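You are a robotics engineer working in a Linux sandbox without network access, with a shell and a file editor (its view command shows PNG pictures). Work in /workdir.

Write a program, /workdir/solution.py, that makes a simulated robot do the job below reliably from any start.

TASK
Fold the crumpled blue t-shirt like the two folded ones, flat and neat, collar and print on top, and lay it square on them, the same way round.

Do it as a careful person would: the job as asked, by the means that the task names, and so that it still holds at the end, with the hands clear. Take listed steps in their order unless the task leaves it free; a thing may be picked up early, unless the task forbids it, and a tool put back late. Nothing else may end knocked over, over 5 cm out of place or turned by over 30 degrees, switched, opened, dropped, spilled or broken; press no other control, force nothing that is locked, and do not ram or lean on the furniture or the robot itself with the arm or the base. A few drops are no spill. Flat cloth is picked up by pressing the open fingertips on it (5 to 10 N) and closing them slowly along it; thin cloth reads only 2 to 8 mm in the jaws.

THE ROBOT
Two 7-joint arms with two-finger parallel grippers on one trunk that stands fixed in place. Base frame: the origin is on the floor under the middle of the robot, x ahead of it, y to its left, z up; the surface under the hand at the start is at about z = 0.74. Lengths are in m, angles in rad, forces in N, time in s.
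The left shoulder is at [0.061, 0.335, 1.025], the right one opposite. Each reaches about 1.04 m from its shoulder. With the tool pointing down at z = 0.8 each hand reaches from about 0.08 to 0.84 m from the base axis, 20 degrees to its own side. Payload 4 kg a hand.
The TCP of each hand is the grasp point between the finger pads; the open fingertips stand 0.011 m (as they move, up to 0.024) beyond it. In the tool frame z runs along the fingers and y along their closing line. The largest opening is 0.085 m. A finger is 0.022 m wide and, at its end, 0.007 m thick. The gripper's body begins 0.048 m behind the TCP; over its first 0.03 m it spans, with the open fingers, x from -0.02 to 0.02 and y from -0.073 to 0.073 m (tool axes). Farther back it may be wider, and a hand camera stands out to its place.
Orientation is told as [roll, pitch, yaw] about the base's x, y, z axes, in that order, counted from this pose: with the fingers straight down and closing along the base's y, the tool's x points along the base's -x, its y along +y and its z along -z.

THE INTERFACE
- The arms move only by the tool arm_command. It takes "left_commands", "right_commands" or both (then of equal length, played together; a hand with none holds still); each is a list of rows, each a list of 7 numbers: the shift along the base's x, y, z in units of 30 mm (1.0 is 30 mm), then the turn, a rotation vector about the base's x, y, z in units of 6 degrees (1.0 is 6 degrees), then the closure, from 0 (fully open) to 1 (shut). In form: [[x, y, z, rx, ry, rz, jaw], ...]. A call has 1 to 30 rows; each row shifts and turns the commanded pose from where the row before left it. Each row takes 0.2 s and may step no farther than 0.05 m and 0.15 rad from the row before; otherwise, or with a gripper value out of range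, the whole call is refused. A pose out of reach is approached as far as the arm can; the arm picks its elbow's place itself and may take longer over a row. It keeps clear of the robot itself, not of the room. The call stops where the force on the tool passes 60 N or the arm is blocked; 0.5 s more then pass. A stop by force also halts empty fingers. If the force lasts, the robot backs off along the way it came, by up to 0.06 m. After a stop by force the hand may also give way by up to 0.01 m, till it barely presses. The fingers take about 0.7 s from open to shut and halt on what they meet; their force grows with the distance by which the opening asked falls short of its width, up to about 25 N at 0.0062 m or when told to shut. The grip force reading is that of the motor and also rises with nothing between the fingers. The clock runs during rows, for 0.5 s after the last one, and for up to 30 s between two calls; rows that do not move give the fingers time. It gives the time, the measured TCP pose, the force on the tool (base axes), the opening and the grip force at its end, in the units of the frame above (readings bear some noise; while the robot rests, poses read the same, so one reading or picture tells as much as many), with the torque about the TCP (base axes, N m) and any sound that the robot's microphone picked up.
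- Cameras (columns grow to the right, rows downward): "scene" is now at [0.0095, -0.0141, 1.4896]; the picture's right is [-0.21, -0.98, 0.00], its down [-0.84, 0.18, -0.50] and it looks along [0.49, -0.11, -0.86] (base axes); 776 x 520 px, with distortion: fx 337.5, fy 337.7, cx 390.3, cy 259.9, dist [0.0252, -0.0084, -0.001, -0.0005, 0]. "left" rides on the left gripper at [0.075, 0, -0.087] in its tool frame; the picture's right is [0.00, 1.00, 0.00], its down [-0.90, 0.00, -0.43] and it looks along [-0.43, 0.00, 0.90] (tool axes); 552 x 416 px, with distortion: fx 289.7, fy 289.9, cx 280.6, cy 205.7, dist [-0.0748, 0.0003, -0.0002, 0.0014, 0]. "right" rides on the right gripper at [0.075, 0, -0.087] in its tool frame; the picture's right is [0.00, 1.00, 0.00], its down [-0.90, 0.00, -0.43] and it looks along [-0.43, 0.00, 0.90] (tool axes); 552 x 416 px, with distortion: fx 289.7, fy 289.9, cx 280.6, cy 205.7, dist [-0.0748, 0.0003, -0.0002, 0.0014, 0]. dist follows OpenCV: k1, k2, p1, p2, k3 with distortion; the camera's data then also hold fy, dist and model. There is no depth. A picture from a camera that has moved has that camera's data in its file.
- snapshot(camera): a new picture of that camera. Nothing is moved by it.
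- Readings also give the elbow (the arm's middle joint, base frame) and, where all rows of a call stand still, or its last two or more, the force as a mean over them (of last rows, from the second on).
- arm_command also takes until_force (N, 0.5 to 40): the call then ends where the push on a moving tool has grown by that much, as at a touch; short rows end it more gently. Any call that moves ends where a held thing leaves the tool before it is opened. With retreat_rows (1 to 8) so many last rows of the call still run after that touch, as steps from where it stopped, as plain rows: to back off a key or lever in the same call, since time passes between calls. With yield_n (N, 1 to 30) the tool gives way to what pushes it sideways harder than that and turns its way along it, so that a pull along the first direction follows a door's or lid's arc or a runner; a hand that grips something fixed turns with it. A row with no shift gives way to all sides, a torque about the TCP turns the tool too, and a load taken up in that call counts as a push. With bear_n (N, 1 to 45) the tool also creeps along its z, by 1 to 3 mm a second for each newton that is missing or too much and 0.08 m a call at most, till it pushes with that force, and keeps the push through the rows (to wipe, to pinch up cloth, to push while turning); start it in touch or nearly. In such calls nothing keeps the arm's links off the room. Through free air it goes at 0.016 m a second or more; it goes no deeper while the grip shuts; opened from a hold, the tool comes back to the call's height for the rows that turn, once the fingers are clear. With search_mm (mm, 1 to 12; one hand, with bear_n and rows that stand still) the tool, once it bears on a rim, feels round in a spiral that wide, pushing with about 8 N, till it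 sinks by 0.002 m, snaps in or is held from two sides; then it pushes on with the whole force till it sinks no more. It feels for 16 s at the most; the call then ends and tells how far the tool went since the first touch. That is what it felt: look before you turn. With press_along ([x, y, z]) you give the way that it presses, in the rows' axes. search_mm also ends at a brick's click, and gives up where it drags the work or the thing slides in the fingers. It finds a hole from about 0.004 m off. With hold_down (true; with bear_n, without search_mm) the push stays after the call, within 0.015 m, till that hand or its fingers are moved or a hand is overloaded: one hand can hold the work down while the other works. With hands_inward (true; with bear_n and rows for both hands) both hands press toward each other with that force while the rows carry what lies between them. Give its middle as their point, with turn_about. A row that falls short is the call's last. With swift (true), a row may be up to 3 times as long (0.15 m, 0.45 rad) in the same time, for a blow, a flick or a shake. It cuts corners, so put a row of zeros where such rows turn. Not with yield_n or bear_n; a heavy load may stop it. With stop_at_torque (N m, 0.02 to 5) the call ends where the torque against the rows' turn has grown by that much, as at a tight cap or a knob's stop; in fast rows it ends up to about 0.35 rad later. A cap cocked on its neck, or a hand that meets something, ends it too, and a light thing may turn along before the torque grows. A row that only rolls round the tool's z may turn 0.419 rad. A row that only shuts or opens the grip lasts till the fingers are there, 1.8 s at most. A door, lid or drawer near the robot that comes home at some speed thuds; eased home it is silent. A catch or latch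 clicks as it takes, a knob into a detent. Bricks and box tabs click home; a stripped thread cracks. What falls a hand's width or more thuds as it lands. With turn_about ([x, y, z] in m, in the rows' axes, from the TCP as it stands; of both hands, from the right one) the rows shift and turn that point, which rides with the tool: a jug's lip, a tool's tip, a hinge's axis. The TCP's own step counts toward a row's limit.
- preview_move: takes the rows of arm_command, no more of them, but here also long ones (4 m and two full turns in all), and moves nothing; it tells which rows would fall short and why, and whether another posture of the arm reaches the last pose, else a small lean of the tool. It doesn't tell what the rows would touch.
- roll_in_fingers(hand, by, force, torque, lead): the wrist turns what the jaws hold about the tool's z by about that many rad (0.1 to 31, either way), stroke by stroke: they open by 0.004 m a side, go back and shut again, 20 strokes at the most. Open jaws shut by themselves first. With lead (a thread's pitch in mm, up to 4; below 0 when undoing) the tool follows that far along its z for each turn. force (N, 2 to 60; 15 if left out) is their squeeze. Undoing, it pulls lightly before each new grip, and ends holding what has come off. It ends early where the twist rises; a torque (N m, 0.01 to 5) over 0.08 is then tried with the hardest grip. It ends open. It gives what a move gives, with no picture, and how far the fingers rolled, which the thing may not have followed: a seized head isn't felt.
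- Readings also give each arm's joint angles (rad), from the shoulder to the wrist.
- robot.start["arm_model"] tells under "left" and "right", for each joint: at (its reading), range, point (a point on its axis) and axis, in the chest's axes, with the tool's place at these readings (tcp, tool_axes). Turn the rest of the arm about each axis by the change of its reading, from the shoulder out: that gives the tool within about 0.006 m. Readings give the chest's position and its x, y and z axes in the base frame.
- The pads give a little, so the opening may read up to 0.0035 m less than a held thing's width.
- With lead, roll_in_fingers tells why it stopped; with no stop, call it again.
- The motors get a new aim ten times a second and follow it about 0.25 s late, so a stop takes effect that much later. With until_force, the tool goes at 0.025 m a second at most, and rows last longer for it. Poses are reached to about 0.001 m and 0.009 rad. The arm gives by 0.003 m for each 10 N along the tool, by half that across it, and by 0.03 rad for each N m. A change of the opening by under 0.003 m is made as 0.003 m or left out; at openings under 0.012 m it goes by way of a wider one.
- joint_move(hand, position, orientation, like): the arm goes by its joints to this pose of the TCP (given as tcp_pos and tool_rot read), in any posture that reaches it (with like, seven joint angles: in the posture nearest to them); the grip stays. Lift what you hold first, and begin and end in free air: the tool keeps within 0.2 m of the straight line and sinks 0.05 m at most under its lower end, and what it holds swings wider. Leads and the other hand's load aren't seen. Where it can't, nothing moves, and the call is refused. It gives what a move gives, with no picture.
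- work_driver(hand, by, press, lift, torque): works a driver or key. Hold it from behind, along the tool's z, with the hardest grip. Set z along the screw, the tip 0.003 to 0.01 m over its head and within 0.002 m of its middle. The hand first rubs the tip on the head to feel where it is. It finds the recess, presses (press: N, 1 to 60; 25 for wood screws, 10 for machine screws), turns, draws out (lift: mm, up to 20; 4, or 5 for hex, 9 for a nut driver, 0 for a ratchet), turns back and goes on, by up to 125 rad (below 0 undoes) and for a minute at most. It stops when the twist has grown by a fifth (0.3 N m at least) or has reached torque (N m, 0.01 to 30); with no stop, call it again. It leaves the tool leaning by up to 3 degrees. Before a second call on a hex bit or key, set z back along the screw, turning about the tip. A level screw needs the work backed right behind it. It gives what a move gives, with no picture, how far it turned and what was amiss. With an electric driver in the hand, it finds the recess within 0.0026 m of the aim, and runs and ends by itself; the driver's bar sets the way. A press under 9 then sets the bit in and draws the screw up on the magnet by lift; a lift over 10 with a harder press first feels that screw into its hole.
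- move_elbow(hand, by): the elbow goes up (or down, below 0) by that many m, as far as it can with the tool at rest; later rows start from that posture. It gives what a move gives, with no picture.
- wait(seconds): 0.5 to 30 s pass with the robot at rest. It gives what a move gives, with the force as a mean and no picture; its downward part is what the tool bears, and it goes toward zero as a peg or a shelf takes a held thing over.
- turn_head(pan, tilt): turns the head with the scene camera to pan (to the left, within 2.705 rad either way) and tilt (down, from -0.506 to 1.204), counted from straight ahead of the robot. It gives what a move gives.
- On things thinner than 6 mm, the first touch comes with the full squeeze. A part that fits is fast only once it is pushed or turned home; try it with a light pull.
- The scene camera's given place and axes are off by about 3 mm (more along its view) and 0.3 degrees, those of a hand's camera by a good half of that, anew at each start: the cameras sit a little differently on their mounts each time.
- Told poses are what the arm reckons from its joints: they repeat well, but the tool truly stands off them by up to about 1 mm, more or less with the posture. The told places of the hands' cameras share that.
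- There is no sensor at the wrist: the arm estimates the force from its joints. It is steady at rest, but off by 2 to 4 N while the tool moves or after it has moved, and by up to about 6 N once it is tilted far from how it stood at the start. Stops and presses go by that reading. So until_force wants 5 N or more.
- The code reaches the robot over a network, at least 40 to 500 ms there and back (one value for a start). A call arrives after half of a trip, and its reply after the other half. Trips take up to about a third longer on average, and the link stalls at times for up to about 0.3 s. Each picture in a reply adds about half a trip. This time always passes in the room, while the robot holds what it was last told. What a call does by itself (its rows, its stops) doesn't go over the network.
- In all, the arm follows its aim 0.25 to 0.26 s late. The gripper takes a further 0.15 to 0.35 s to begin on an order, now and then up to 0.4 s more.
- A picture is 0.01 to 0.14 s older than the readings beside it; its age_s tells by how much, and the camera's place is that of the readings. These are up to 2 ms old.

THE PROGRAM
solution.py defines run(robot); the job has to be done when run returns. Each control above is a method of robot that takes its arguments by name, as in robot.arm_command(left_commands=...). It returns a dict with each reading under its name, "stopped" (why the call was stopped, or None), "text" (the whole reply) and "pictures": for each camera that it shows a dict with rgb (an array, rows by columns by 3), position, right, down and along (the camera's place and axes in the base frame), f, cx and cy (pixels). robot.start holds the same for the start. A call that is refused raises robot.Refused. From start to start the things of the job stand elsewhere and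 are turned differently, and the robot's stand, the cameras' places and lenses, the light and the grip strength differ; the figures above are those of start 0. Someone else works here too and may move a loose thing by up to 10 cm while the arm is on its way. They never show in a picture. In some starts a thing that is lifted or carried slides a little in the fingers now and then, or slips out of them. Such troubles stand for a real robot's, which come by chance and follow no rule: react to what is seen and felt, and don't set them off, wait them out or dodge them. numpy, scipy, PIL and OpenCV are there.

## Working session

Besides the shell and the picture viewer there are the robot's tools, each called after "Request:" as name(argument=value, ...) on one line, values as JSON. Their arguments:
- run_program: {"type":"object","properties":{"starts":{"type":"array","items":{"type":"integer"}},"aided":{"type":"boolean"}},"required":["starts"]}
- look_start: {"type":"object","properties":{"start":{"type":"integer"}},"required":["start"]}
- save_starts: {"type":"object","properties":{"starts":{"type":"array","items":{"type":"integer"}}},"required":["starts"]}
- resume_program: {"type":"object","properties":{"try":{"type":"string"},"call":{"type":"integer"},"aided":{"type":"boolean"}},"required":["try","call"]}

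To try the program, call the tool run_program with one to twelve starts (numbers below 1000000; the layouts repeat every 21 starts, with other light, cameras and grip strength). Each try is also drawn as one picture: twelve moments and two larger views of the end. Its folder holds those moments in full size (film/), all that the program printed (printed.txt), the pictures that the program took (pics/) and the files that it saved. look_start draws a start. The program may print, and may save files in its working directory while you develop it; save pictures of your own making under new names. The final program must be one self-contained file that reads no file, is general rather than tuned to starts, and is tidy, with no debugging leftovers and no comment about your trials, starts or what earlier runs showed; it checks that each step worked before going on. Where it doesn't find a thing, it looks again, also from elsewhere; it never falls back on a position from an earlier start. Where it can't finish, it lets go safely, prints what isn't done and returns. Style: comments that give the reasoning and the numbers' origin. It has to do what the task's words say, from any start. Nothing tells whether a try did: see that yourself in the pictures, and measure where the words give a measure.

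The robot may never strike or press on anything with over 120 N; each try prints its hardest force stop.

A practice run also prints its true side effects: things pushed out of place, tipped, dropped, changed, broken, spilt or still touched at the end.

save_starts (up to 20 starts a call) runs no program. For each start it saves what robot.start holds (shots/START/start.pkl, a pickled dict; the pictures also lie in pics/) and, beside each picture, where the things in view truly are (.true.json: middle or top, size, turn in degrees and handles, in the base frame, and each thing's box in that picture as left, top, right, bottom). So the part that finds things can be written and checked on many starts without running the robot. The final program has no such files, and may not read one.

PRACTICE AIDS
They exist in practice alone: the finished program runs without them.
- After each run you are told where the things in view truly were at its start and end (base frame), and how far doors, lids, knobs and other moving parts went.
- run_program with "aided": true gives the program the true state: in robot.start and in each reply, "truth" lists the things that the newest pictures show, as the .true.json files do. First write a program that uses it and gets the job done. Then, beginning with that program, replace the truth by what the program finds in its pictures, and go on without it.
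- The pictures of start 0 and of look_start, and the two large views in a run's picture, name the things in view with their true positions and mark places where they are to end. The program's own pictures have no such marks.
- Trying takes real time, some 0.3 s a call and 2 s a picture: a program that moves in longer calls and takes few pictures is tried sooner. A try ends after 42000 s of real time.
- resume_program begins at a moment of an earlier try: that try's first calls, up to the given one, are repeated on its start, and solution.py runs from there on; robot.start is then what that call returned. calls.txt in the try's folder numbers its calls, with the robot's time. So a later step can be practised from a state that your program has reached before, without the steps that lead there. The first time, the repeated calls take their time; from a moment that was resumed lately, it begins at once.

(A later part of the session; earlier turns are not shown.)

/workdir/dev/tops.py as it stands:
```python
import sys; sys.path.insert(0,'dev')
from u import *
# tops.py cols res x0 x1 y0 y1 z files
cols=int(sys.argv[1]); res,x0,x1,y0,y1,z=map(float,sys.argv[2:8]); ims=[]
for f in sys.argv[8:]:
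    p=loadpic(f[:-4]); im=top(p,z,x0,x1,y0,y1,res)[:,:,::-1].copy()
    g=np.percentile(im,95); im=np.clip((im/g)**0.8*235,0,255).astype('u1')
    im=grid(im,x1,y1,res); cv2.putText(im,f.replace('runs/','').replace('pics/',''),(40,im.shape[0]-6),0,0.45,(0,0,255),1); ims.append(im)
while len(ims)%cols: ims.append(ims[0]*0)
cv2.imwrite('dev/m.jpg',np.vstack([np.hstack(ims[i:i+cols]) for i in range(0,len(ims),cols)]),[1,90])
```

```bash
cd /workdir; cat > dev/log.sh <<'E'
# log.sh RUN : compact log
for d in runs/$1_start*; do echo "=== $d"; grep -v '^ *$' $d/printed.txt | grep -vE '^     T|snapshot|joint_move swing_to<survey|turn_head' | awk '/^     [lr] /{for(i=1;i<=NF;i++) if($i=="o"&&$(i+1)<0.015) printf " %s:%s/%s",$1,$(i+1),$(i+2); next} {printf "\n%s", substr($0,1,170)}' | sed 's/arm_command //; s/play<//; s/<work//; s/\[[0-9]*s t=/[/; s/the force on the tool changed.*as [a-z]*//'; echo; done
E
sh dev/log.sh 012
```

```text
=== runs/012_start10

pile [0.513 0.227] 29.53326664970846 front 0.18999999999999906
#5 [27.2] pinch<take_ends 13  r:0.0061/5.1
#6 [32.0] take_ends<open_up 16  r:0.0023/25.4
#8 [36.1] pinch<take_ends 13  l:0.004/25.6
#9 [39.2] stretch_and_lay<open_up 7  l:0.0036/26.0 r:0.0023/25.5
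#10 [41.7] stretch_and_lay<open_up 8 stopped in row 6 (right hand): ; the commanded pose now  l:0.004/25.7 r:0.0023/26.0
span 0.4567380020347831
#11 [45.1] stretch_and_lay<open_up 12  l:0.0036/25.5 r:0.0023/25.8
#13 [47.9] open_up 4 
#15 [57.7] pinch<pinch_corners 12  l:0.0044/6.6 r:0.0036/25.6
side lay -1.0 ink 64 span 0.30929900430185353
#16 [64.6] lay_by_side 25  l:0.004/6.1 r:0.0036/26.1
#17 [68.2] park<lay_by_side 7 
body 1 [0.417 0.011] -66.5 gaps [0.002 0.008 0.015] wheel [0.274 0.007] -1.6 area 0.1332
body -1 [0.448 0.022] -70.6 gaps [0.002 0.006 0.015] wheel [0.272 0.006] 2.5 area 0.1332
fold line [0.015 0.091 0.381 0.101]
#19 [77.9] pinch<pinch_line 14  l:0.0044/5.3 r:0.0036/16.1
lay A
#20 [85.4] fold_sides 26  l:0.004/4.0 r:0.0032/16.7
lay B
#22 [89.0] fold_sides 9  l:0.004/3.8 r:0.0032/16.2
#24 [92.0] fold_sides 5  l:0.004/4.4 r:0.0032/16.8
#26 [95.7] fold_sides 8  l:0.004/4.4 r:0.0032/16.2
lay C
#28 [103.0] fold_sides 25  l:0.004/4.2 r:0.0032/17.3
#30 [106.7] park<fold_sides 9 
strip gaps [0.006 0.013 0.025] wheel [0.285 0.017]
strip [ 0.082  0.096  0.088  0.088  0.083 -0.095 -0.088 -0.084 -0.085 -0.091] -0.020040631837985278 0.43251168957202707
#32 [117.6] pinch<halve_and_stack 14  l:0.0048/26.6 r:0.004/7.4
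#33 [122.2] halve_and_stack 14  l:0.0044/26.2 r:0.0032/6.0
#34 [124.3] halve_and_stack 6  l:0.0044/25.4 r:0.0032/6.4
#35 [126.6] halve_and_stack 7  l:0.004/25.7 r:0.0032/5.6
#37 [131.4] halve_and_stack 16  l:0.004/25.7 r:0.0032/5.7
#39 [135.9] park<halve_and_stack 9 
#41 [137.8] peek<halve_and_stack 2 
=== runs/012_start16

pile [0.684 0.197] -23.991518565354077 front 0.39399999999999924
#5 [22.0] pinch<take_ends 13  r:0.0023/42.2
#6 [26.0] take_ends<open_up 16  r:0.0023/42.4
#8 [34.6] pinch<take_ends 13  l:0.0049/5.2
#9 [36.8] stretch_and_lay<open_up 7  l:0.0029/42.9 r:0.0023/43.1
#10 [39.7] stretch_and_lay<open_up 8 stopped in row 6 (right hand): ; the commanded pose now  l:0.0029/42.8 r:0.0023/43.3
span 0.4702805812470456
#11 [43.2] stretch_and_lay<open_up 13  l:0.0029/42.6 r:0.0023/42.6
#13 [45.8] open_up 4 
#15 [55.1] pinch<pinch_corners 12  l:0.004/6.4 r:0.0032/42.9
side lay -1.0 ink 123 span 0.24028986715235046
#16 [62.2] lay_by_side 26  l:0.004/5.9 r:0.0032/42.6
#17 [65.8] park<lay_by_side 7 
body 1 [0.557 0.025] -77.5 gaps [0.011 0.048 0.057] wheel [0.286 0.014] -4.0 area 0.1254
body -1 [0.566 0.018] -75.3 gaps [0.004 0.039 0.049] wheel [0.276 0.004] -6.2 area 0.1254
#19 [71.0] pinch<pinch_corners 13  l:0.0029/43.0 r:0.0036/42.3
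side lay -1.0 ink 415 span 0.2954696164559073
#20 [78.5] lay_by_side 28  l:0.0029/42.7 r:0.0036/42.4
#21 [82.0] park<lay_by_side 7 
body 1 [0.559 0.027] -76.4 gaps [0.009 0.047 0.056] wheel [0.285 0.005] -2.9 area 0.125
body -1 [0.569 0.013] -75.4 gaps [0.008 0.029 0.042] wheel [0.269 0.006] -3.9 area 0.125
#23 [87.2] pinch<pinch_corners 13  l:0.0036/42.5 r:0.0036/42.9
side lay -1.0 ink 427 span 0.29309148569004134
#24 [94.8] lay_by_side 28  l:0.0036/42.9 r:0.0036/42.8
#25 [98.3] park<lay_by_side 7 
body 1 [0.55  0.035] -75.3 gaps [0.007 0.059 0.079] wheel [ 0.287 -0.   ] -0.4 area 0.1245
body -1 [0.56  0.018] -73.9 gaps [0.008 0.029 0.041] wheel [0.268 0.012] -1.8 area 0.1245
#27 [107.1] pinch<take_ends 12  r:0.0049/5.9
#28 [111.5] take_ends<open_up 17  r:0.0049/5.7
#30 [120.3] pinch<take_ends 12  l:0.0043/5.0
#31 [123.2] stretch_and_lay<open_up 7  l:0.002/42.2 r:0.0049/6.5
#32 [126.4] stretch_and_lay<open_up 7  l:0.002/43.0 r:0.0052/7.5
span 0.525
#33 [129.9] stretch_and_lay<open_up 12  l:0.002/42.3 r:0.0049/6.8
#35 [133.5] open_up 5 
=== runs/012_start3

pile [0.491 0.255] 4.087179747387177 front 0.28999999999999915
#5 [21.7] pinch<take_ends 14  r:0.0027/19.4
#6 [25.7] take_ends<open_up 16  r:0.0024/19.9
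#8 [29.7] pinch<take_ends 13  l:0.0035/19.9
#9 [32.1] stretch_and_lay<open_up 7  l:0.0035/20.0 r:0.0024/20.1
#10 [34.8] stretch_and_lay<open_up 7 stopped in row 6 (left hand): ; the commanded pose now l l:0.0035/20.0 r:0.0024/19.8
span 0.47774525090744874
#11 [38.2] stretch_and_lay<open_up 13  l:0.0035/19.6 r:0.0024/19.4
#13 [41.0] open_up 4 
#15 [50.2] pinch<pinch_corners 12  l:0.0041/2.9 r:0.0043/4.6
side lay -1.0 ink 186 span 0.2528952640690034
#16 [57.0] lay_by_side 25  l:0.0041/2.2 r:0.0043/4.8
#17 [60.4] park<lay_by_side 7 
body 1 [0.457 0.024] -74.4 gaps [0.006 0.031 0.049] wheel [ 0.283 -0.   ] -0.9 area 0.1323
body -1 [0.462 0.014] -73.0 gaps [0.004 0.017 0.022] wheel [0.273 0.009] -2.3 area 0.1323
fold line [0.019 0.094 0.373 0.107]
#19 [65.7] pinch<pinch_line 14  l:0.0041/20.5 r:0.0035/19.7
lay B
#20 [68.5] fold_sides 10  l:0.0035/19.3 r:0.0035/19.9
#22 [71.3] fold_sides 5  l:0.0035/19.8 r:0.0035/19.5
#24 [74.7] fold_sides 8  l:0.0035/19.4 r:0.0035/19.8
lay C
#26 [81.5] fold_sides 25  l:0.0035/20.1 r:0.0035/19.6
lay A
#28 [88.3] fold_sides 25  l:0.0035/19.8 r:0.0035/19.2
#30 [91.4] park<fold_sides 9 
strip gaps [0.003 0.008 0.022] wheel [0.297 0.016]
strip [ 0.117  0.099  0.094  0.091  0.09  -0.099 -0.096 -0.089 -0.088 -0.093] -0.004830924279435158 0.4307311606436361
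#32 [102.3] pinch<halve_and_stack 14  l:0.0065/7.9 r:0.0059/5.7
#33 [106.5] halve_and_stack 13  l:0.0049/19.6 r:0.0041/20.0
#34 [108.7] halve_and_stack 5  l:0.0049/20.0 r:0.0041/19.9
#35 [110.6] halve_and_stack 5  l:0.0049/19.9 r:0.0041/20.3
#37 [114.5] halve_and_stack 14  l:0.0049/20.0 r:0.0035/20.0
#39 [118.6] park<halve_and_stack 9 
#41 [119.8] peek<halve_and_stack 2 
=== runs/012_start9

pile [0.448 0.226] 14.09013950607364 front 0.2479999999999991
#5 [26.1] pinch<take_ends 13  r:0.004/3.2
#6 [30.7] take_ends<open_up 16  r:0.0023/37.6
#8 [39.2] pinch<take_ends 13  l:0.0052/4.2
#9 [41.4] stretch_and_lay<open_up 7  l:0.0029/37.8 r:0.002/37.6
#10 [43.9] stretch_and_lay<open_up 6 stopped in row 5 (left hand): ; the commanded pose now l l:0.0029/37.5 r:0.002/36.9
span 0.4833381155033737
#11 [47.3] stretch_and_lay<open_up 13  l:0.0029/37.5 r:0.002/37.6
#13 [50.5] open_up 4 
#15 [60.0] pinch<pinch_corners 12  l:0.0029/5.0 r:0.004/10.8
side lay -1.0 ink 100 span 0.28907470051957374
#16 [66.6] lay_by_side 25  l:0.0023/3.4 r:0.004/10.2
#17 [70.0] park<lay_by_side 7 
body 1 [0.427 0.005] -67.9 gaps [0.006 0.014 0.02 ] wheel [0.271 0.01 ] -6.4 area 0.1295
body -1 [0.463 0.023] -72.9 gaps [0.003 0.011 0.018] wheel [0.275 0.006] -1.4 area 0.1295
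fold line [0.024 0.092 0.377 0.103]
#19 [75.7] pinch<pinch_line 14  l:0.0032/28.8 r:0.0032/37.6
lay C
#20 [83.2] fold_sides 26  l:0.0032/28.5 r:0.0032/37.7
lay A
#22 [90.3] fold_sides 25  l:0.0032/28.6 r:0.0032/37.7
lay B
#24 [93.4] fold_sides 9  l:0.0032/28.4 r:0.0032/37.9
#26 [96.0] fold_sides 5  l:0.0032/28.1 r:0.0032/37.7
#28 [99.5] fold_sides 8  l:0.0032/29.0 r:0.0032/37.3
#30 [103.6] park<fold_sides 9 
strip gaps [0.007 0.02  0.029] wheel [0.289 0.008]
strip [ 0.074  0.088  0.089  0.083  0.076 -0.092 -0.088 -0.087 -0.087 -0.092] -0.011172856624203907 0.42932060203538813
#32 [114.0] pinch<halve_and_stack 14  l:0.0023/37.9 r:0.0036/12.3
#33 [118.2] halve_and_stack 13  l:0.0023/37.7 r:0.0029/10.5
#34 [120.1] halve_and_stack 5  l:0.0023/38.0 r:0.0029/9.1
#35 [122.8] halve_and_stack 6  l:0.0023/37.4 r:0.0029/9.3
#37 [126.7] halve_and_stack 14  l:0.0023/37.5 r:0.0029/9.8
#39 [130.4] park<halve_and_stack 9 
#41 [132.0] peek<halve_and_stack 2 
```

```bash
cd /workdir; F=""; for k in 10 9 3; do F="$F $(ls runs/012_start$k/pics/*scene.png | sed -n '5,12p')"; done; python3 dev/tops.py 6 0.0019 0.25 0.85 -0.48 0.09 0.745 $F
```

```text
(no output)
```

View /workdir/dev/m.jpg

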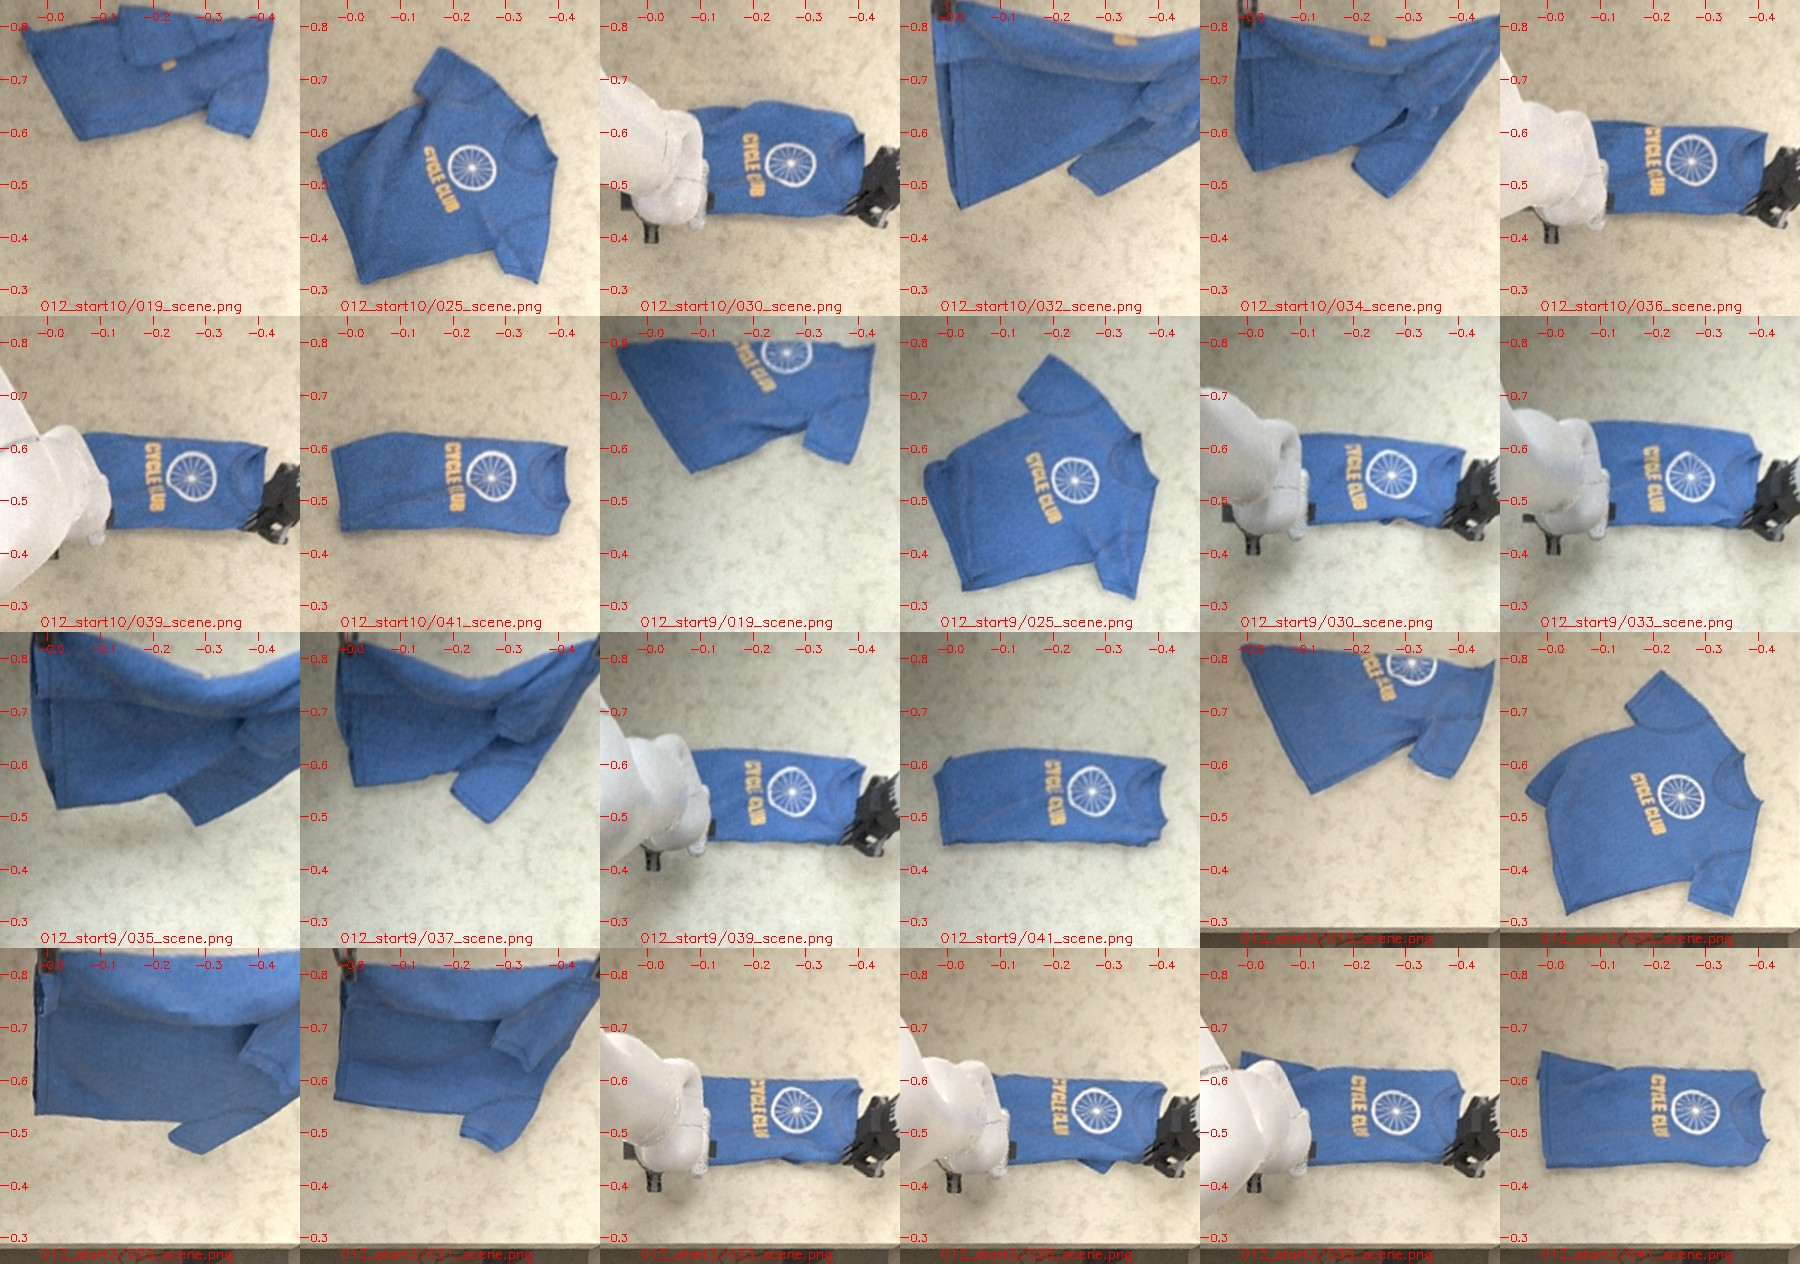

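```bash
cd /workdir; F=""; for k in 10 9 3; do F="$F $(ls runs/012_start$k/pics/*scene.png | tail -3) $(ls runs/012_start$k/pics/*left.png | tail -1)"; done; python3 - $F <<'E'
import sys,cv2,numpy as np
ims=[]
for f in sys.argv[1:]:
    im=cv2.imread(f)
    if 'scene' in f: im=cv2.resize(im[170:420,110:440],(552,416),interpolation=cv2.INTER_CUBIC)
    g=np.percentile(im,95); im=np.clip((im/g)**0.8*235,0,255).astype('u1')
    cv2.putText(im,f[5:],(5,15),0,0.5,(0,0,255),1); ims.append(im)
cv2.imwrite('dev/m.jpg',cv2.resize(np.vstack([np.hstack(ims[i:i+4]) for i in range(0,len(ims),4)]),None,fx=0.85,fy=0.85,interpolation=cv2.INTER_AREA),[1,90])
E
for k in 10 9 3; do grep -A1 -E '^#(3[2-9]|4.) ' runs/012_start$k/printed.txt | grep -E '^     T' | tail -1;  grep -A2 -E '^#(32|37) ' runs/012_start$k/printed.txt | cut -c1-150; done
```

```text
     T [[0.529, 0.299, 0.785], [0.614, 0.194, 0.785], [0.555, 0.255, 0.788], [0.496, 0.314, 0.795]] [0.592, 0.312, 0.792] 0.34 0.822
#32 [1522s t=117.6] arm_command play<pinch<halve_and_stack 14 
     l [ 0.6   -0.201  0.748] face -1.00 z 0.14,-0.20 F [-2.9, -0.4, 7.6] o 0.0048 26.6 elb [0.31 0.03 1.18]
     r [ 0.466 -0.193  0.746] face -0.55 z 0.24,-0.16 F [-1.5, 1.5, 6.7] o 0.004 7.4 elb [ 0.27 -0.17  1.36]
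--
#37 [1771s t=131.4] arm_command play<halve_and_stack<work 16 
     l [0.397 0.241 0.797] face 1.10 z 0.23,0.16 F [3.2, -0.8, 3.8] o 0.004 25.7 elb [0.16 0.14 1.39]
     r [0.463 0.119 0.798] face 1.54 z 0.10,0.45 F [-1.1, 2.4, -0.3] o 0.0032 5.7 elb [ 0.36 -0.25  1.31]
     T [[0.487, 0.337, 0.772], [0.518, 0.16, 0.785], [0.534, 0.213, 0.79], [0.469, 0.318, 0.789]] [0.574, 0.239, 0.79] 0.35 0.824
#32 [1467s t=114.0] arm_command play<pinch<halve_and_stack 14 
     l [ 0.611 -0.193  0.748] face -0.97 z 0.14,-0.20 F [-0.2, -1.7, 6.4] o 0.0023 37.9 elb [0.32 0.04 1.18]
     r [ 0.47  -0.19   0.747] face -0.54 z 0.26,-0.15 F [1.0, 1.7, 7.6] o 0.0036 12.3 elb [ 0.26 -0.16  1.35]
--
#37 [1680s t=126.7] arm_command play<halve_and_stack<work 14 
     l [0.34  0.274 0.797] face 0.84 z 0.08,0.08 F [3.1, -0.7, -1.0] o 0.0023 37.5 elb [0.18 0.21 1.41]
     r [0.372 0.132 0.797] face 1.29 z 0.09,0.39 F [-1.8, 1.4, -0.4] o 0.0029 9.8 elb [ 0.29 -0.19  1.35]
     T [[0.542, 0.358, 0.762], [0.57, 0.164, 0.788], [0.54, 0.263, 0.789], [0.537, 0.352, 0.787]] [0.596, 0.28, 0.783] 0.34 0.824
#32 [1326s t=102.3] arm_command play<pinch<halve_and_stack 14 
     l [ 0.605 -0.195  0.746] face -0.86 z 0.12,-0.14 F [-1.1, -1.1, 4.0] o 0.0065 7.9 elb [0.32 0.03 1.16]
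     r [ 0.461 -0.191  0.747] face -0.53 z 0.26,-0.16 F [1.3, 0.9, 10.4] o 0.0059 5.7 elb [ 0.26 -0.16  1.36]
--
#37 [1569s t=114.5] arm_command play<halve_and_stack<work 14 
     l [0.392 0.322 0.797] face 0.79 z 0.16,0.17 F [2.1, -2.9, 1.2] o 0.0049 20.0 elb [0.2 0.2 1.4]
     r [0.4   0.173 0.798] face 1.14 z 0.09,0.39 F [1.0, 2.9, 2.2] o 0.0035 20.0 elb [ 0.31 -0.17  1.32]
```

View /workdir/dev/m.jpg

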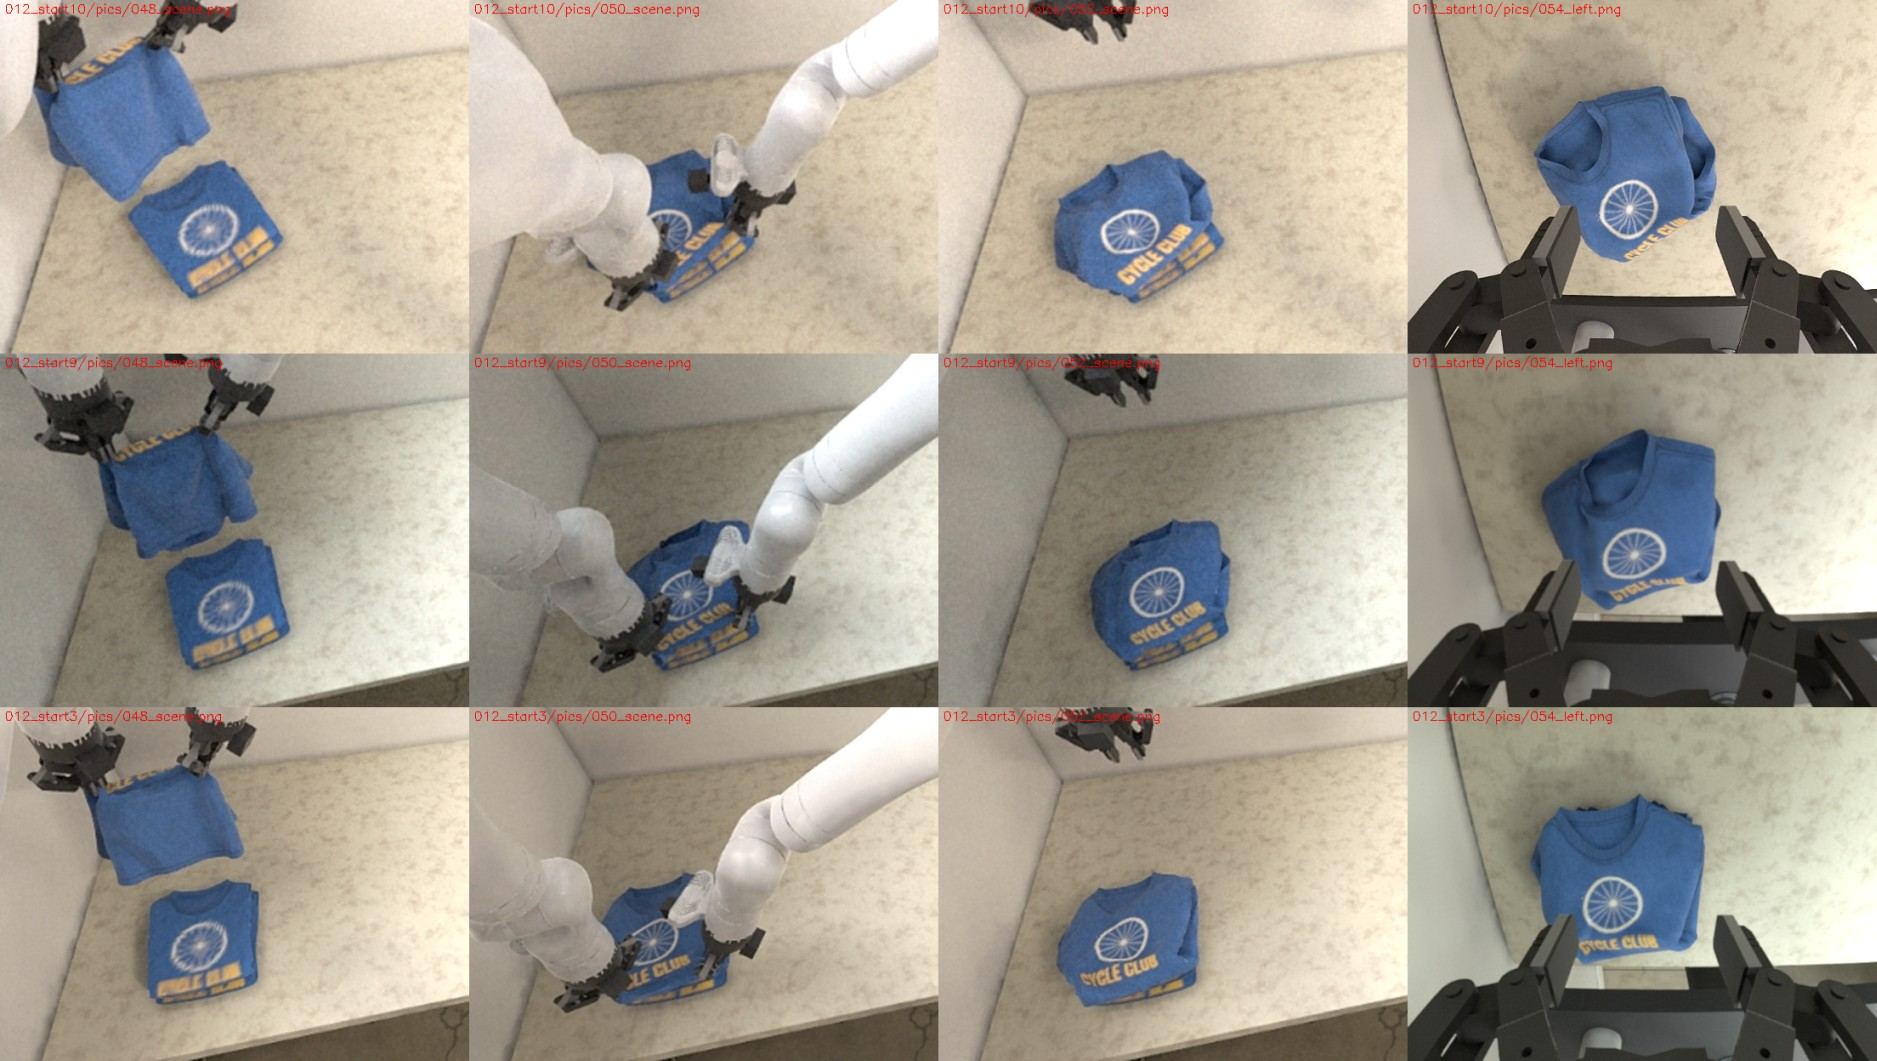

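```bash
cd /workdir; python3 dev/tops.py 5 0.0019 0.35 1.0 -0.5 0.13 0.745 $(ls runs/012_start16/pics/*scene.png | tail -n +3); grep -A3 -E '^#(15|19|23) ' runs/012_start16/printed.txt | cut -c1-150
```

```text
#15 [631s t=55.1] arm_command play<pinch<pinch_corners 12 
     l [ 0.579 -0.123  0.741] face -0.16 z 0.06,-0.01 F [0.7, -0.3, 2.9] o 0.004 6.4 elb [0.35 0.08 1.2 ]
     r [ 0.627 -0.359  0.742] face 0.34 z 0.00,-0.00 F [-0.1, 1.3, 4.0] o 0.0032 42.9 elb [ 0.39 -0.36  1.28]
side lay -1.0 ink 123 span 0.24028986715235046
--
#19 [826s t=71.0] arm_command play<pinch<pinch_corners 13 
     l [ 0.431 -0.044  0.74 ] face -0.53 z 0.00,0.00 F [-2.0, -0.6, 4.6] o 0.0029 43.0 elb [0.27 0.1  1.3 ]
     r [ 0.428 -0.34   0.741] face 0.19 z 0.01,-0.01 F [-1.7, -1.5, 7.3] o 0.0036 42.3 elb [ 0.31 -0.34  1.37]
side lay -1.0 ink 415 span 0.2954696164559073
--
#23 [1038s t=87.2] arm_command play<pinch<pinch_corners 13 
     l [ 0.436 -0.05   0.741] face -0.29 z 0.00,0.00 F [-0.7, 0.6, 5.3] o 0.0036 42.5 elb [0.24 0.06 1.29]
     r [ 0.43  -0.341  0.742] face 0.25 z 0.01,-0.01 F [0.4, 1.1, 2.8] o 0.0036 42.9 elb [ 0.31 -0.34  1.36]
side lay -1.0 ink 427 span 0.29309148569004134
```

View /workdir/dev/m.jpg

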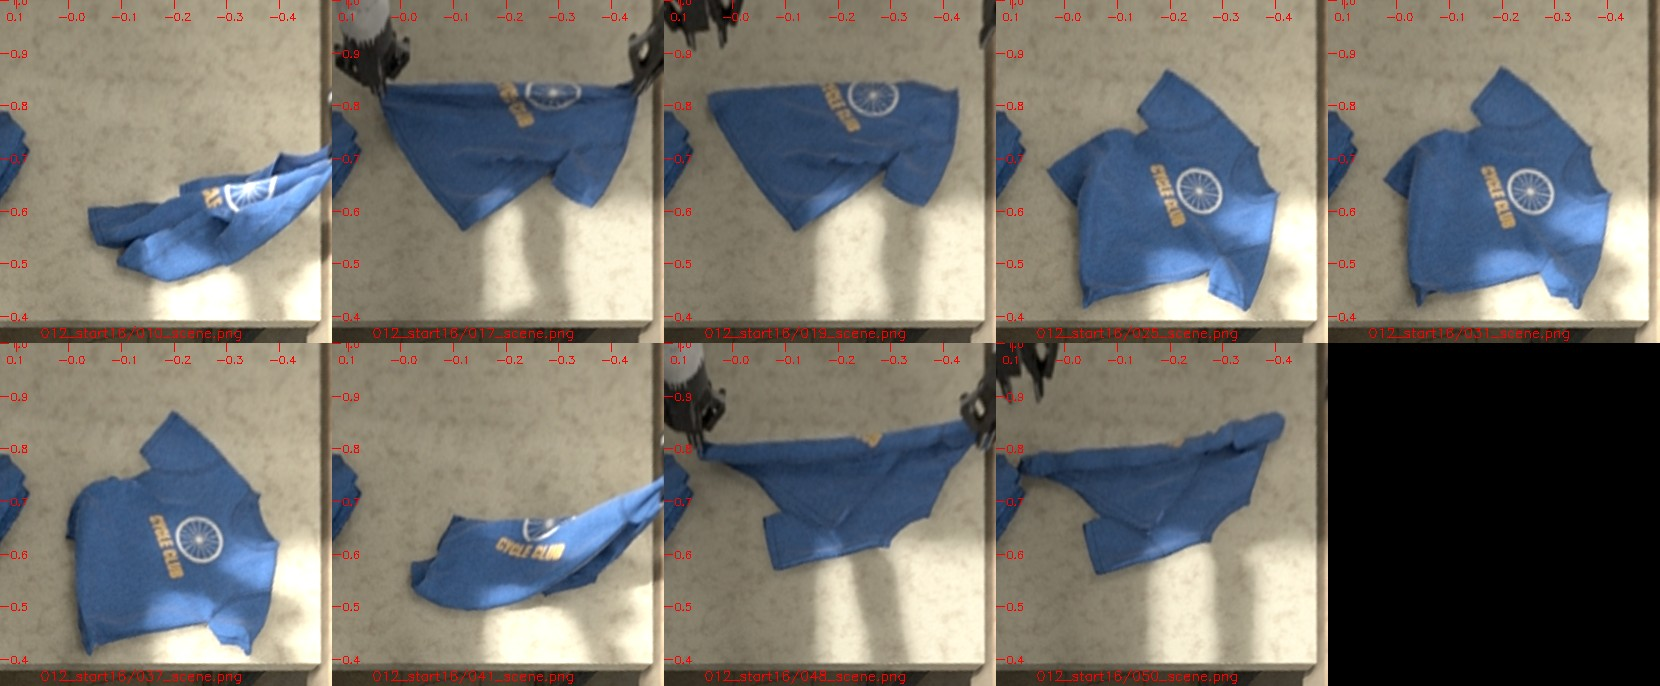

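```bash
cd /workdir; ls; ls dev; wc -l dev/*.py; cat dev/mk.sh; cat dev/a_base.py dev/b_arms.py
```

```text
dev
pics
runs
shots
solution.py
start0
a.png
a_base.py
b_arms.py
c_see.py
d_shirt.py
e_job.py
fake.py
kin.pkl
kin.py
lib0.py
lib1.py
load.py
log.sh
m.jpg
m1.jpg
m2.jpg
mk.sh
mont.py
old_e_job_007.py
old_e_job_009.py
p1.py
t1.py
t10.py
t11.py
t2.py
t3.py
t4.py
t5.py
t6.py
t7.py
t8.py
t9.py
top.log
tops.py
u.py
x6.py
y_air.py
y_resume.py
z_debug.py
    56 dev/a_base.py
   174 dev/b_arms.py
   117 dev/c_see.py
   147 dev/d_shirt.py
   285 dev/e_job.py
    48 dev/fake.py
    27 dev/kin.py
    51 dev/lib0.py
   125 dev/lib1.py
     5 dev/load.py
    11 dev/mont.py
   333 dev/old_e_job_007.py
   296 dev/old_e_job_009.py
    72 dev/p1.py
    24 dev/t1.py
     9 dev/t10.py
    13 dev/t11.py
    18 dev/t2.py
    20 dev/t3.py
    10 dev/t4.py
    16 dev/t5.py
    21 dev/t6.py
    28 dev/t7.py
    19 dev/t8.py
     6 dev/t9.py
    10 dev/tops.py
    27 dev/u.py
    97 dev/x6.py
    30 dev/y_air.py
    41 dev/y_resume.py
    32 dev/z_debug.py
  2168 total
cd /workdir; cat dev/a_base.py dev/b_arms.py dev/c_see.py dev/d_shirt.py dev/e_job.py "$@" > solution.py
"""Folds the crumpled blue t-shirt and lays it on the pile of folded ones."""
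import collections
import itertools

import cv2
import numpy as np
from scipy import ndimage as ndi
from scipy.spatial import cKDTree
from scipy.spatial.distance import cdist
from scipy.spatial.transform import Rotation

HANDS = ("left", "right")
TABLE = 0.74        # height of the table top, as given


# ---------------------------------------------------------------- plane geometry

def unit(v):
    return np.asarray(v, float) / np.linalg.norm(v)


def dist(a, b):
    return np.linalg.norm(np.asarray(a, float) - b, axis=-1)


def heading(v):
    return np.arctan2(v[1], v[0])


def toward(angle):
    return np.array([np.cos(angle), np.sin(angle)])


def wrap(angle):
    return (angle + np.pi) % (2 * np.pi) - np.pi


def leftward(v):
    return np.array([-v[1], v[0]])


def above(xy, height):
    return np.array([xy[0], xy[1], TABLE + height])


def resample(line, step):
    """Points at equal steps along a polyline."""
    line = np.asarray(line, float)
    run = np.r_[0, np.cumsum(dist(line[1:], line[:-1]))]
    at = np.arange(0, run[-1], step)
    return np.stack([np.interp(at, run, line[:, 0]), np.interp(at, run, line[:, 1])], 1)


def other(hand):
    return HANDS[1 - HANDS.index(hand)]


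# ---------------------------------------------------------------- the arms

SHOULDER_AT = {"left": np.array([0.061, 0.335, 1.025]), "right": np.array([0.061, -0.335, 1.025])}
UPPER_ARM, FOREARM = 0.421, 0.314       # link lengths, from robot.start["arm_model"]
TIP = 0.024                             # the shut fingertips stand this far beyond the TCP
WRIST = 0.3095 + TIP                    # from the fingertips to the wrist's centre
JAWS = 0.085                            # largest opening
TOOL_DOWN = Rotation.from_matrix(np.diag([-1.0, 1.0, -1.0]))
# Balls that cover a hand: distance behind the fingertips, offset to the camera's side, radius.
HAND_BALLS = np.array([(0.03, 0, 0.02), (0.09, 0, 0.045), (0.16, 0, 0.045), (0.24, 0, 0.05),
                       (WRIST, 0, 0.055), (0.111, 0.075, 0.025), (0.19, 0.055, 0.04)])
BALL_RADII = np.r_[HAND_BALLS[:, 2], 0.05, 0.05, 0.06]


def tool_rotation(stance):
    """The tool's rotation for a stance [lean x, lean y, facing], or for an array of them.

    The hand starts upright, its camera toward the heading "facing" and its fingers closing across
    that; the fingers then swing toward the lean vector by its length in rad. With the lean along
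    the facing both fingertips stay level, so such a hand can pinch on the table.
    """
    x, y, facing = np.moveaxis(np.asarray(stance, float), -1, 0)
    return (Rotation.from_rotvec(np.stack([y, -x, 0 * x], -1))
            * Rotation.from_rotvec(np.stack([0 * x, 0 * x, facing + np.pi], -1)) * TOOL_DOWN)


def postures(hand, tip, stances):
    """For an array of stances: the balls that cover the arm (elbow up), and how strained it is."""
    axes = tool_rotation(stances).as_matrix()
    x, z = axes[:, :, 0], axes[:, :, 2]
    balls = tip - HAND_BALLS[:, :1] * z[:, None] + HAND_BALLS[:, 1:2] * x[:, None]
    wrist = tip - WRIST * z
    length = dist(wrist, SHOULDER_AT[hand])[:, None]
    line = (wrist - SHOULDER_AT[hand]) / length
    up = np.array([0, 0, 1.0]) - line * line[:, 2:]
    foot = (UPPER_ARM ** 2 - FOREARM ** 2 + length ** 2) / (2 * length)
    rise = np.sqrt(np.maximum(UPPER_ARM ** 2 - foot ** 2, 0))
    elbow = SHOULDER_AT[hand] + foot * line + rise * up / dist(up, 0)[:, None]
    forearm = wrist[:, None] + np.array([0.33, 0.67, 1.0])[:, None] * (elbow - wrist)[:, None]
    along, outward = (wrist - elbow) / FOREARM, toward(heading(line.T))
    bend = np.arccos(np.clip(np.sum(along * z, -1), -1, 1))
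    droop = np.sum(np.cross(along, z)[:, :2] * leftward(outward).T, 1)
    forward = np.sum((elbow - SHOULDER_AT[hand])[:, :2] * outward.T, 1)
    # The arm is straight at 0.735 m and folded at 0.24 m, and its wrist bends by 2.04 rad at most.
    # A wrist that bends upward has to flip over. An upright upper arm or a wrist near the chest
    # lets the elbow swing about, and the left one has to keep off the wall at the table's left edge.
    excess = ((length[:, 0] - 0.69) / 0.02, (0.29 - length[:, 0]) / 0.02, (bend - 1.75) / 0.1, (0.25 - droop) / 0.1,
              (0.16 - forward) / 0.04, (0.32 - wrist[:, 0]) / 0.04, (wrist[:, 1] - 0.26) / 0.03)
    return np.concatenate([balls, forearm], 1), sum(np.maximum(e, 0) ** 2 for e in excess)


def choose_stances(poses, tips, facings, level=0.0, lean=(0, 0)):
    """Stances for the hands in tips: within reach, clear of each other and little changed.

    With level, a hand leans along its facing, which then is a wish of that weight. Without, it
    keeps the facing given and leans as it needs, by preference as in lean.
    """
    options = {}
    for hand in HANDS:
        now = poses[hand]
        if hand not in tips:
            options[hand] = now[None, 3:6], postures(hand, now[:3], now[None, 3:6])[0], np.zeros(1)
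            continue
        tip = np.asarray(tips[hand], float)
        if level:
            radial = heading(tip - SHOULDER_AT[hand])
            facing, size = (a.ravel() for a in np.meshgrid(radial + np.arange(-1.9, 1.91, 0.06),
                                                           np.arange(-0.36, 1.2, 0.06)))
            stances = np.c_[(size * toward(facing)).T, facing]
            # The fingers are alike, so a facing half a turn off does as well.
            cost = level * np.sin(facing - facings[hand]) ** 2 + 0.1 * (facing - radial) ** 2 + size ** 2
        else:
            leans = np.mgrid[-0.72:1.45:0.08, -1.12:1.13:0.08].reshape(2, -1).T
            stances = np.c_[leans, np.full(len(leans), facings[hand])]
            cost = dist(leans, lean) ** 2 + 0.5 * dist(leans, now[3:5]) ** 2
        balls, strain = postures(hand, tip, stances)
        best = np.argsort(cost + strain)[:240]
        options[hand] = stances[best], balls[best], (cost + strain)[best]
    a, b = (options[hand][1].reshape(-1, 3) for hand in HANDS)
    count = len(BALL_RADII)
    apart = cdist(a, b).reshape(-1, count, len(b) // count, count) - BALL_RADII[:, None, None] - BALL_RADII
    crowding = (np.maximum(0.055 - apart.min((1, 3)), 0) / 0.02) ** 2
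    cost = options["left"][2][:, None] + options["right"][2] + crowding
    picks = np.unravel_index(np.argmin(cost), cost.shape)
    return {hand: options[hand][0][i] for hand, i in zip(HANDS, picks) if hand in tips}


class Arms:
    """Keeps each hand's commanded pose as [fingertips x, y, z, lean x, lean y, facing, opening].

    Moves are queued with to() and by() and then played in as few calls as possible by run().
    """

    def __init__(self, robot):
        self.robot, self.reading = robot, robot.start
        self.pose, self.rotation, self.queue, self.used = {}, {}, [], set()
        for hand in HANDS:
            self.sync(hand, self.opening(hand) if self.opening(hand) > 0.015 else 0.0)

    def opening(self, hand):
        return self.reading[hand + "_opening"]

    def measured(self, hand):
        rotation = Rotation.from_euler("xyz", self.reading[hand + "_tool_rot"]) * TOOL_DOWN
        return self.reading[hand + "_tcp_pos"] + rotation.apply([0, 0, TIP]), rotation

    def sync(self, hand, opening):
        """Takes the measured pose as the commanded one, as the robot does after a stop."""
        tip, rotation = self.measured(hand)
        x, _, z = rotation.as_matrix().T
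        lean = np.arccos(np.clip(-z[2], -1, 1)) * toward(heading(z))
        facing = heading(Rotation.from_rotvec([-lean[1], lean[0], 0]).apply(x))
        self.pose[hand], self.rotation[hand] = np.r_[tip, lean, facing, opening], rotation

    def last(self):
        return self.queue[-1] if self.queue else self.pose

    def tip(self, hand):
        return self.last()[hand][:3].copy()

    def to(self, tips, speed=0.3, rows=None, opening=None, stances=None, turn=0.0, lean=(0, 0)):
        """Queues a straight move of the fingertips, in which the hands' facings change by turn."""
        start = self.last()
        stances = stances or choose_stances(start, tips, {h: start[h][5] + turn for h in tips}, lean=lean)
        goals = {h: np.r_[tips[h], stances[h], start[h][6] if opening is None else opening] for h in tips}
        if rows is None:
            # A row takes 0.2 s; it may turn 0.15 rad, or more if the call is swift (over 0.25 m/s).
            angle = max(dist(goals[h][3:6], start[h][3:6]) for h in tips)
            length = max(dist(goals[h][:3], start[h][:3]) for h in tips) + TIP * angle
            rows = int(np.ceil(max(length / (0.2 * speed), angle / max(0.14, 0.5 * speed), 1)))
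        for part in np.arange(1, rows + 1) / rows:
            self.queue.append({h: start[h] + part * (goals.get(h, start[h]) - start[h]) for h in HANDS})
        self.used |= set(tips)

    def by(self, hands, shift, speed=0.3, rows=None, opening=None):
        """Queues the same shift for these hands, with their stances kept."""
        self.to({h: self.tip(h) + shift for h in hands}, speed, rows, opening,
                {h: self.last()[h][3:6] for h in hands})

    def run(self, **options):
        """Plays the queue. False if the robot stopped or fell short; the rest is then dropped."""
        queue, hands, self.queue, self.used = self.queue, self.used, [], set()
        for first in range(0, len(queue), 30):
            rows = {hand: [] for hand in hands}
            for poses in queue[first:first + 30]:
                for hand in hands:
                    pose, rotation = poses[hand], tool_rotation(poses[hand][3:6])
                    shift = (pose[:3] - rotation.apply([0, 0, TIP])
                             - self.pose[hand][:3] + self.rotation[hand].apply([0, 0, TIP]))
                    turn = (rotation * self.rotation[hand].inv()).as_rotvec()
                    closure = np.clip(1 - pose[6] / JAWS, 0, 1)
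                    rows[hand].append(np.r_[shift / 0.03, turn / np.radians(6), closure].round(6).tolist())
                    self.pose[hand], self.rotation[hand] = pose, rotation
            steps = np.vstack(list(rows.values()))
            swift = dist(steps[:, :3], 0).max() * 0.03 > 0.0495 or dist(steps[:, 3:6], 0).max() > 1.42
            self.reading = self.robot.arm_command(**{h + "_commands": r for h, r in rows.items()},
                                                  **(dict(options, swift=True) if swift else options))
            astray = [h for h in hands
                      if self.reading["stopped"] or dist(self.measured(h)[0], self.pose[h][:3]) > 0.015]
            for hand in astray:
                self.sync(hand, self.pose[hand][6])
            if astray:
                return False
        return True

    def swing_to(self, hand, tip, stance, joints):
        """Goes by the joints to a pose, in the posture nearest to these joint angles."""
        rotation = tool_rotation(stance)
        self.reading = self.robot.joint_move(
            hand=hand, position=(tip - rotation.apply([0, 0, TIP])).tolist(),
            orientation=(rotation * TOOL_DOWN.inv()).as_euler("xyz").tolist(), like=joints)
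        self.sync(hand, self.pose[hand][6])
```

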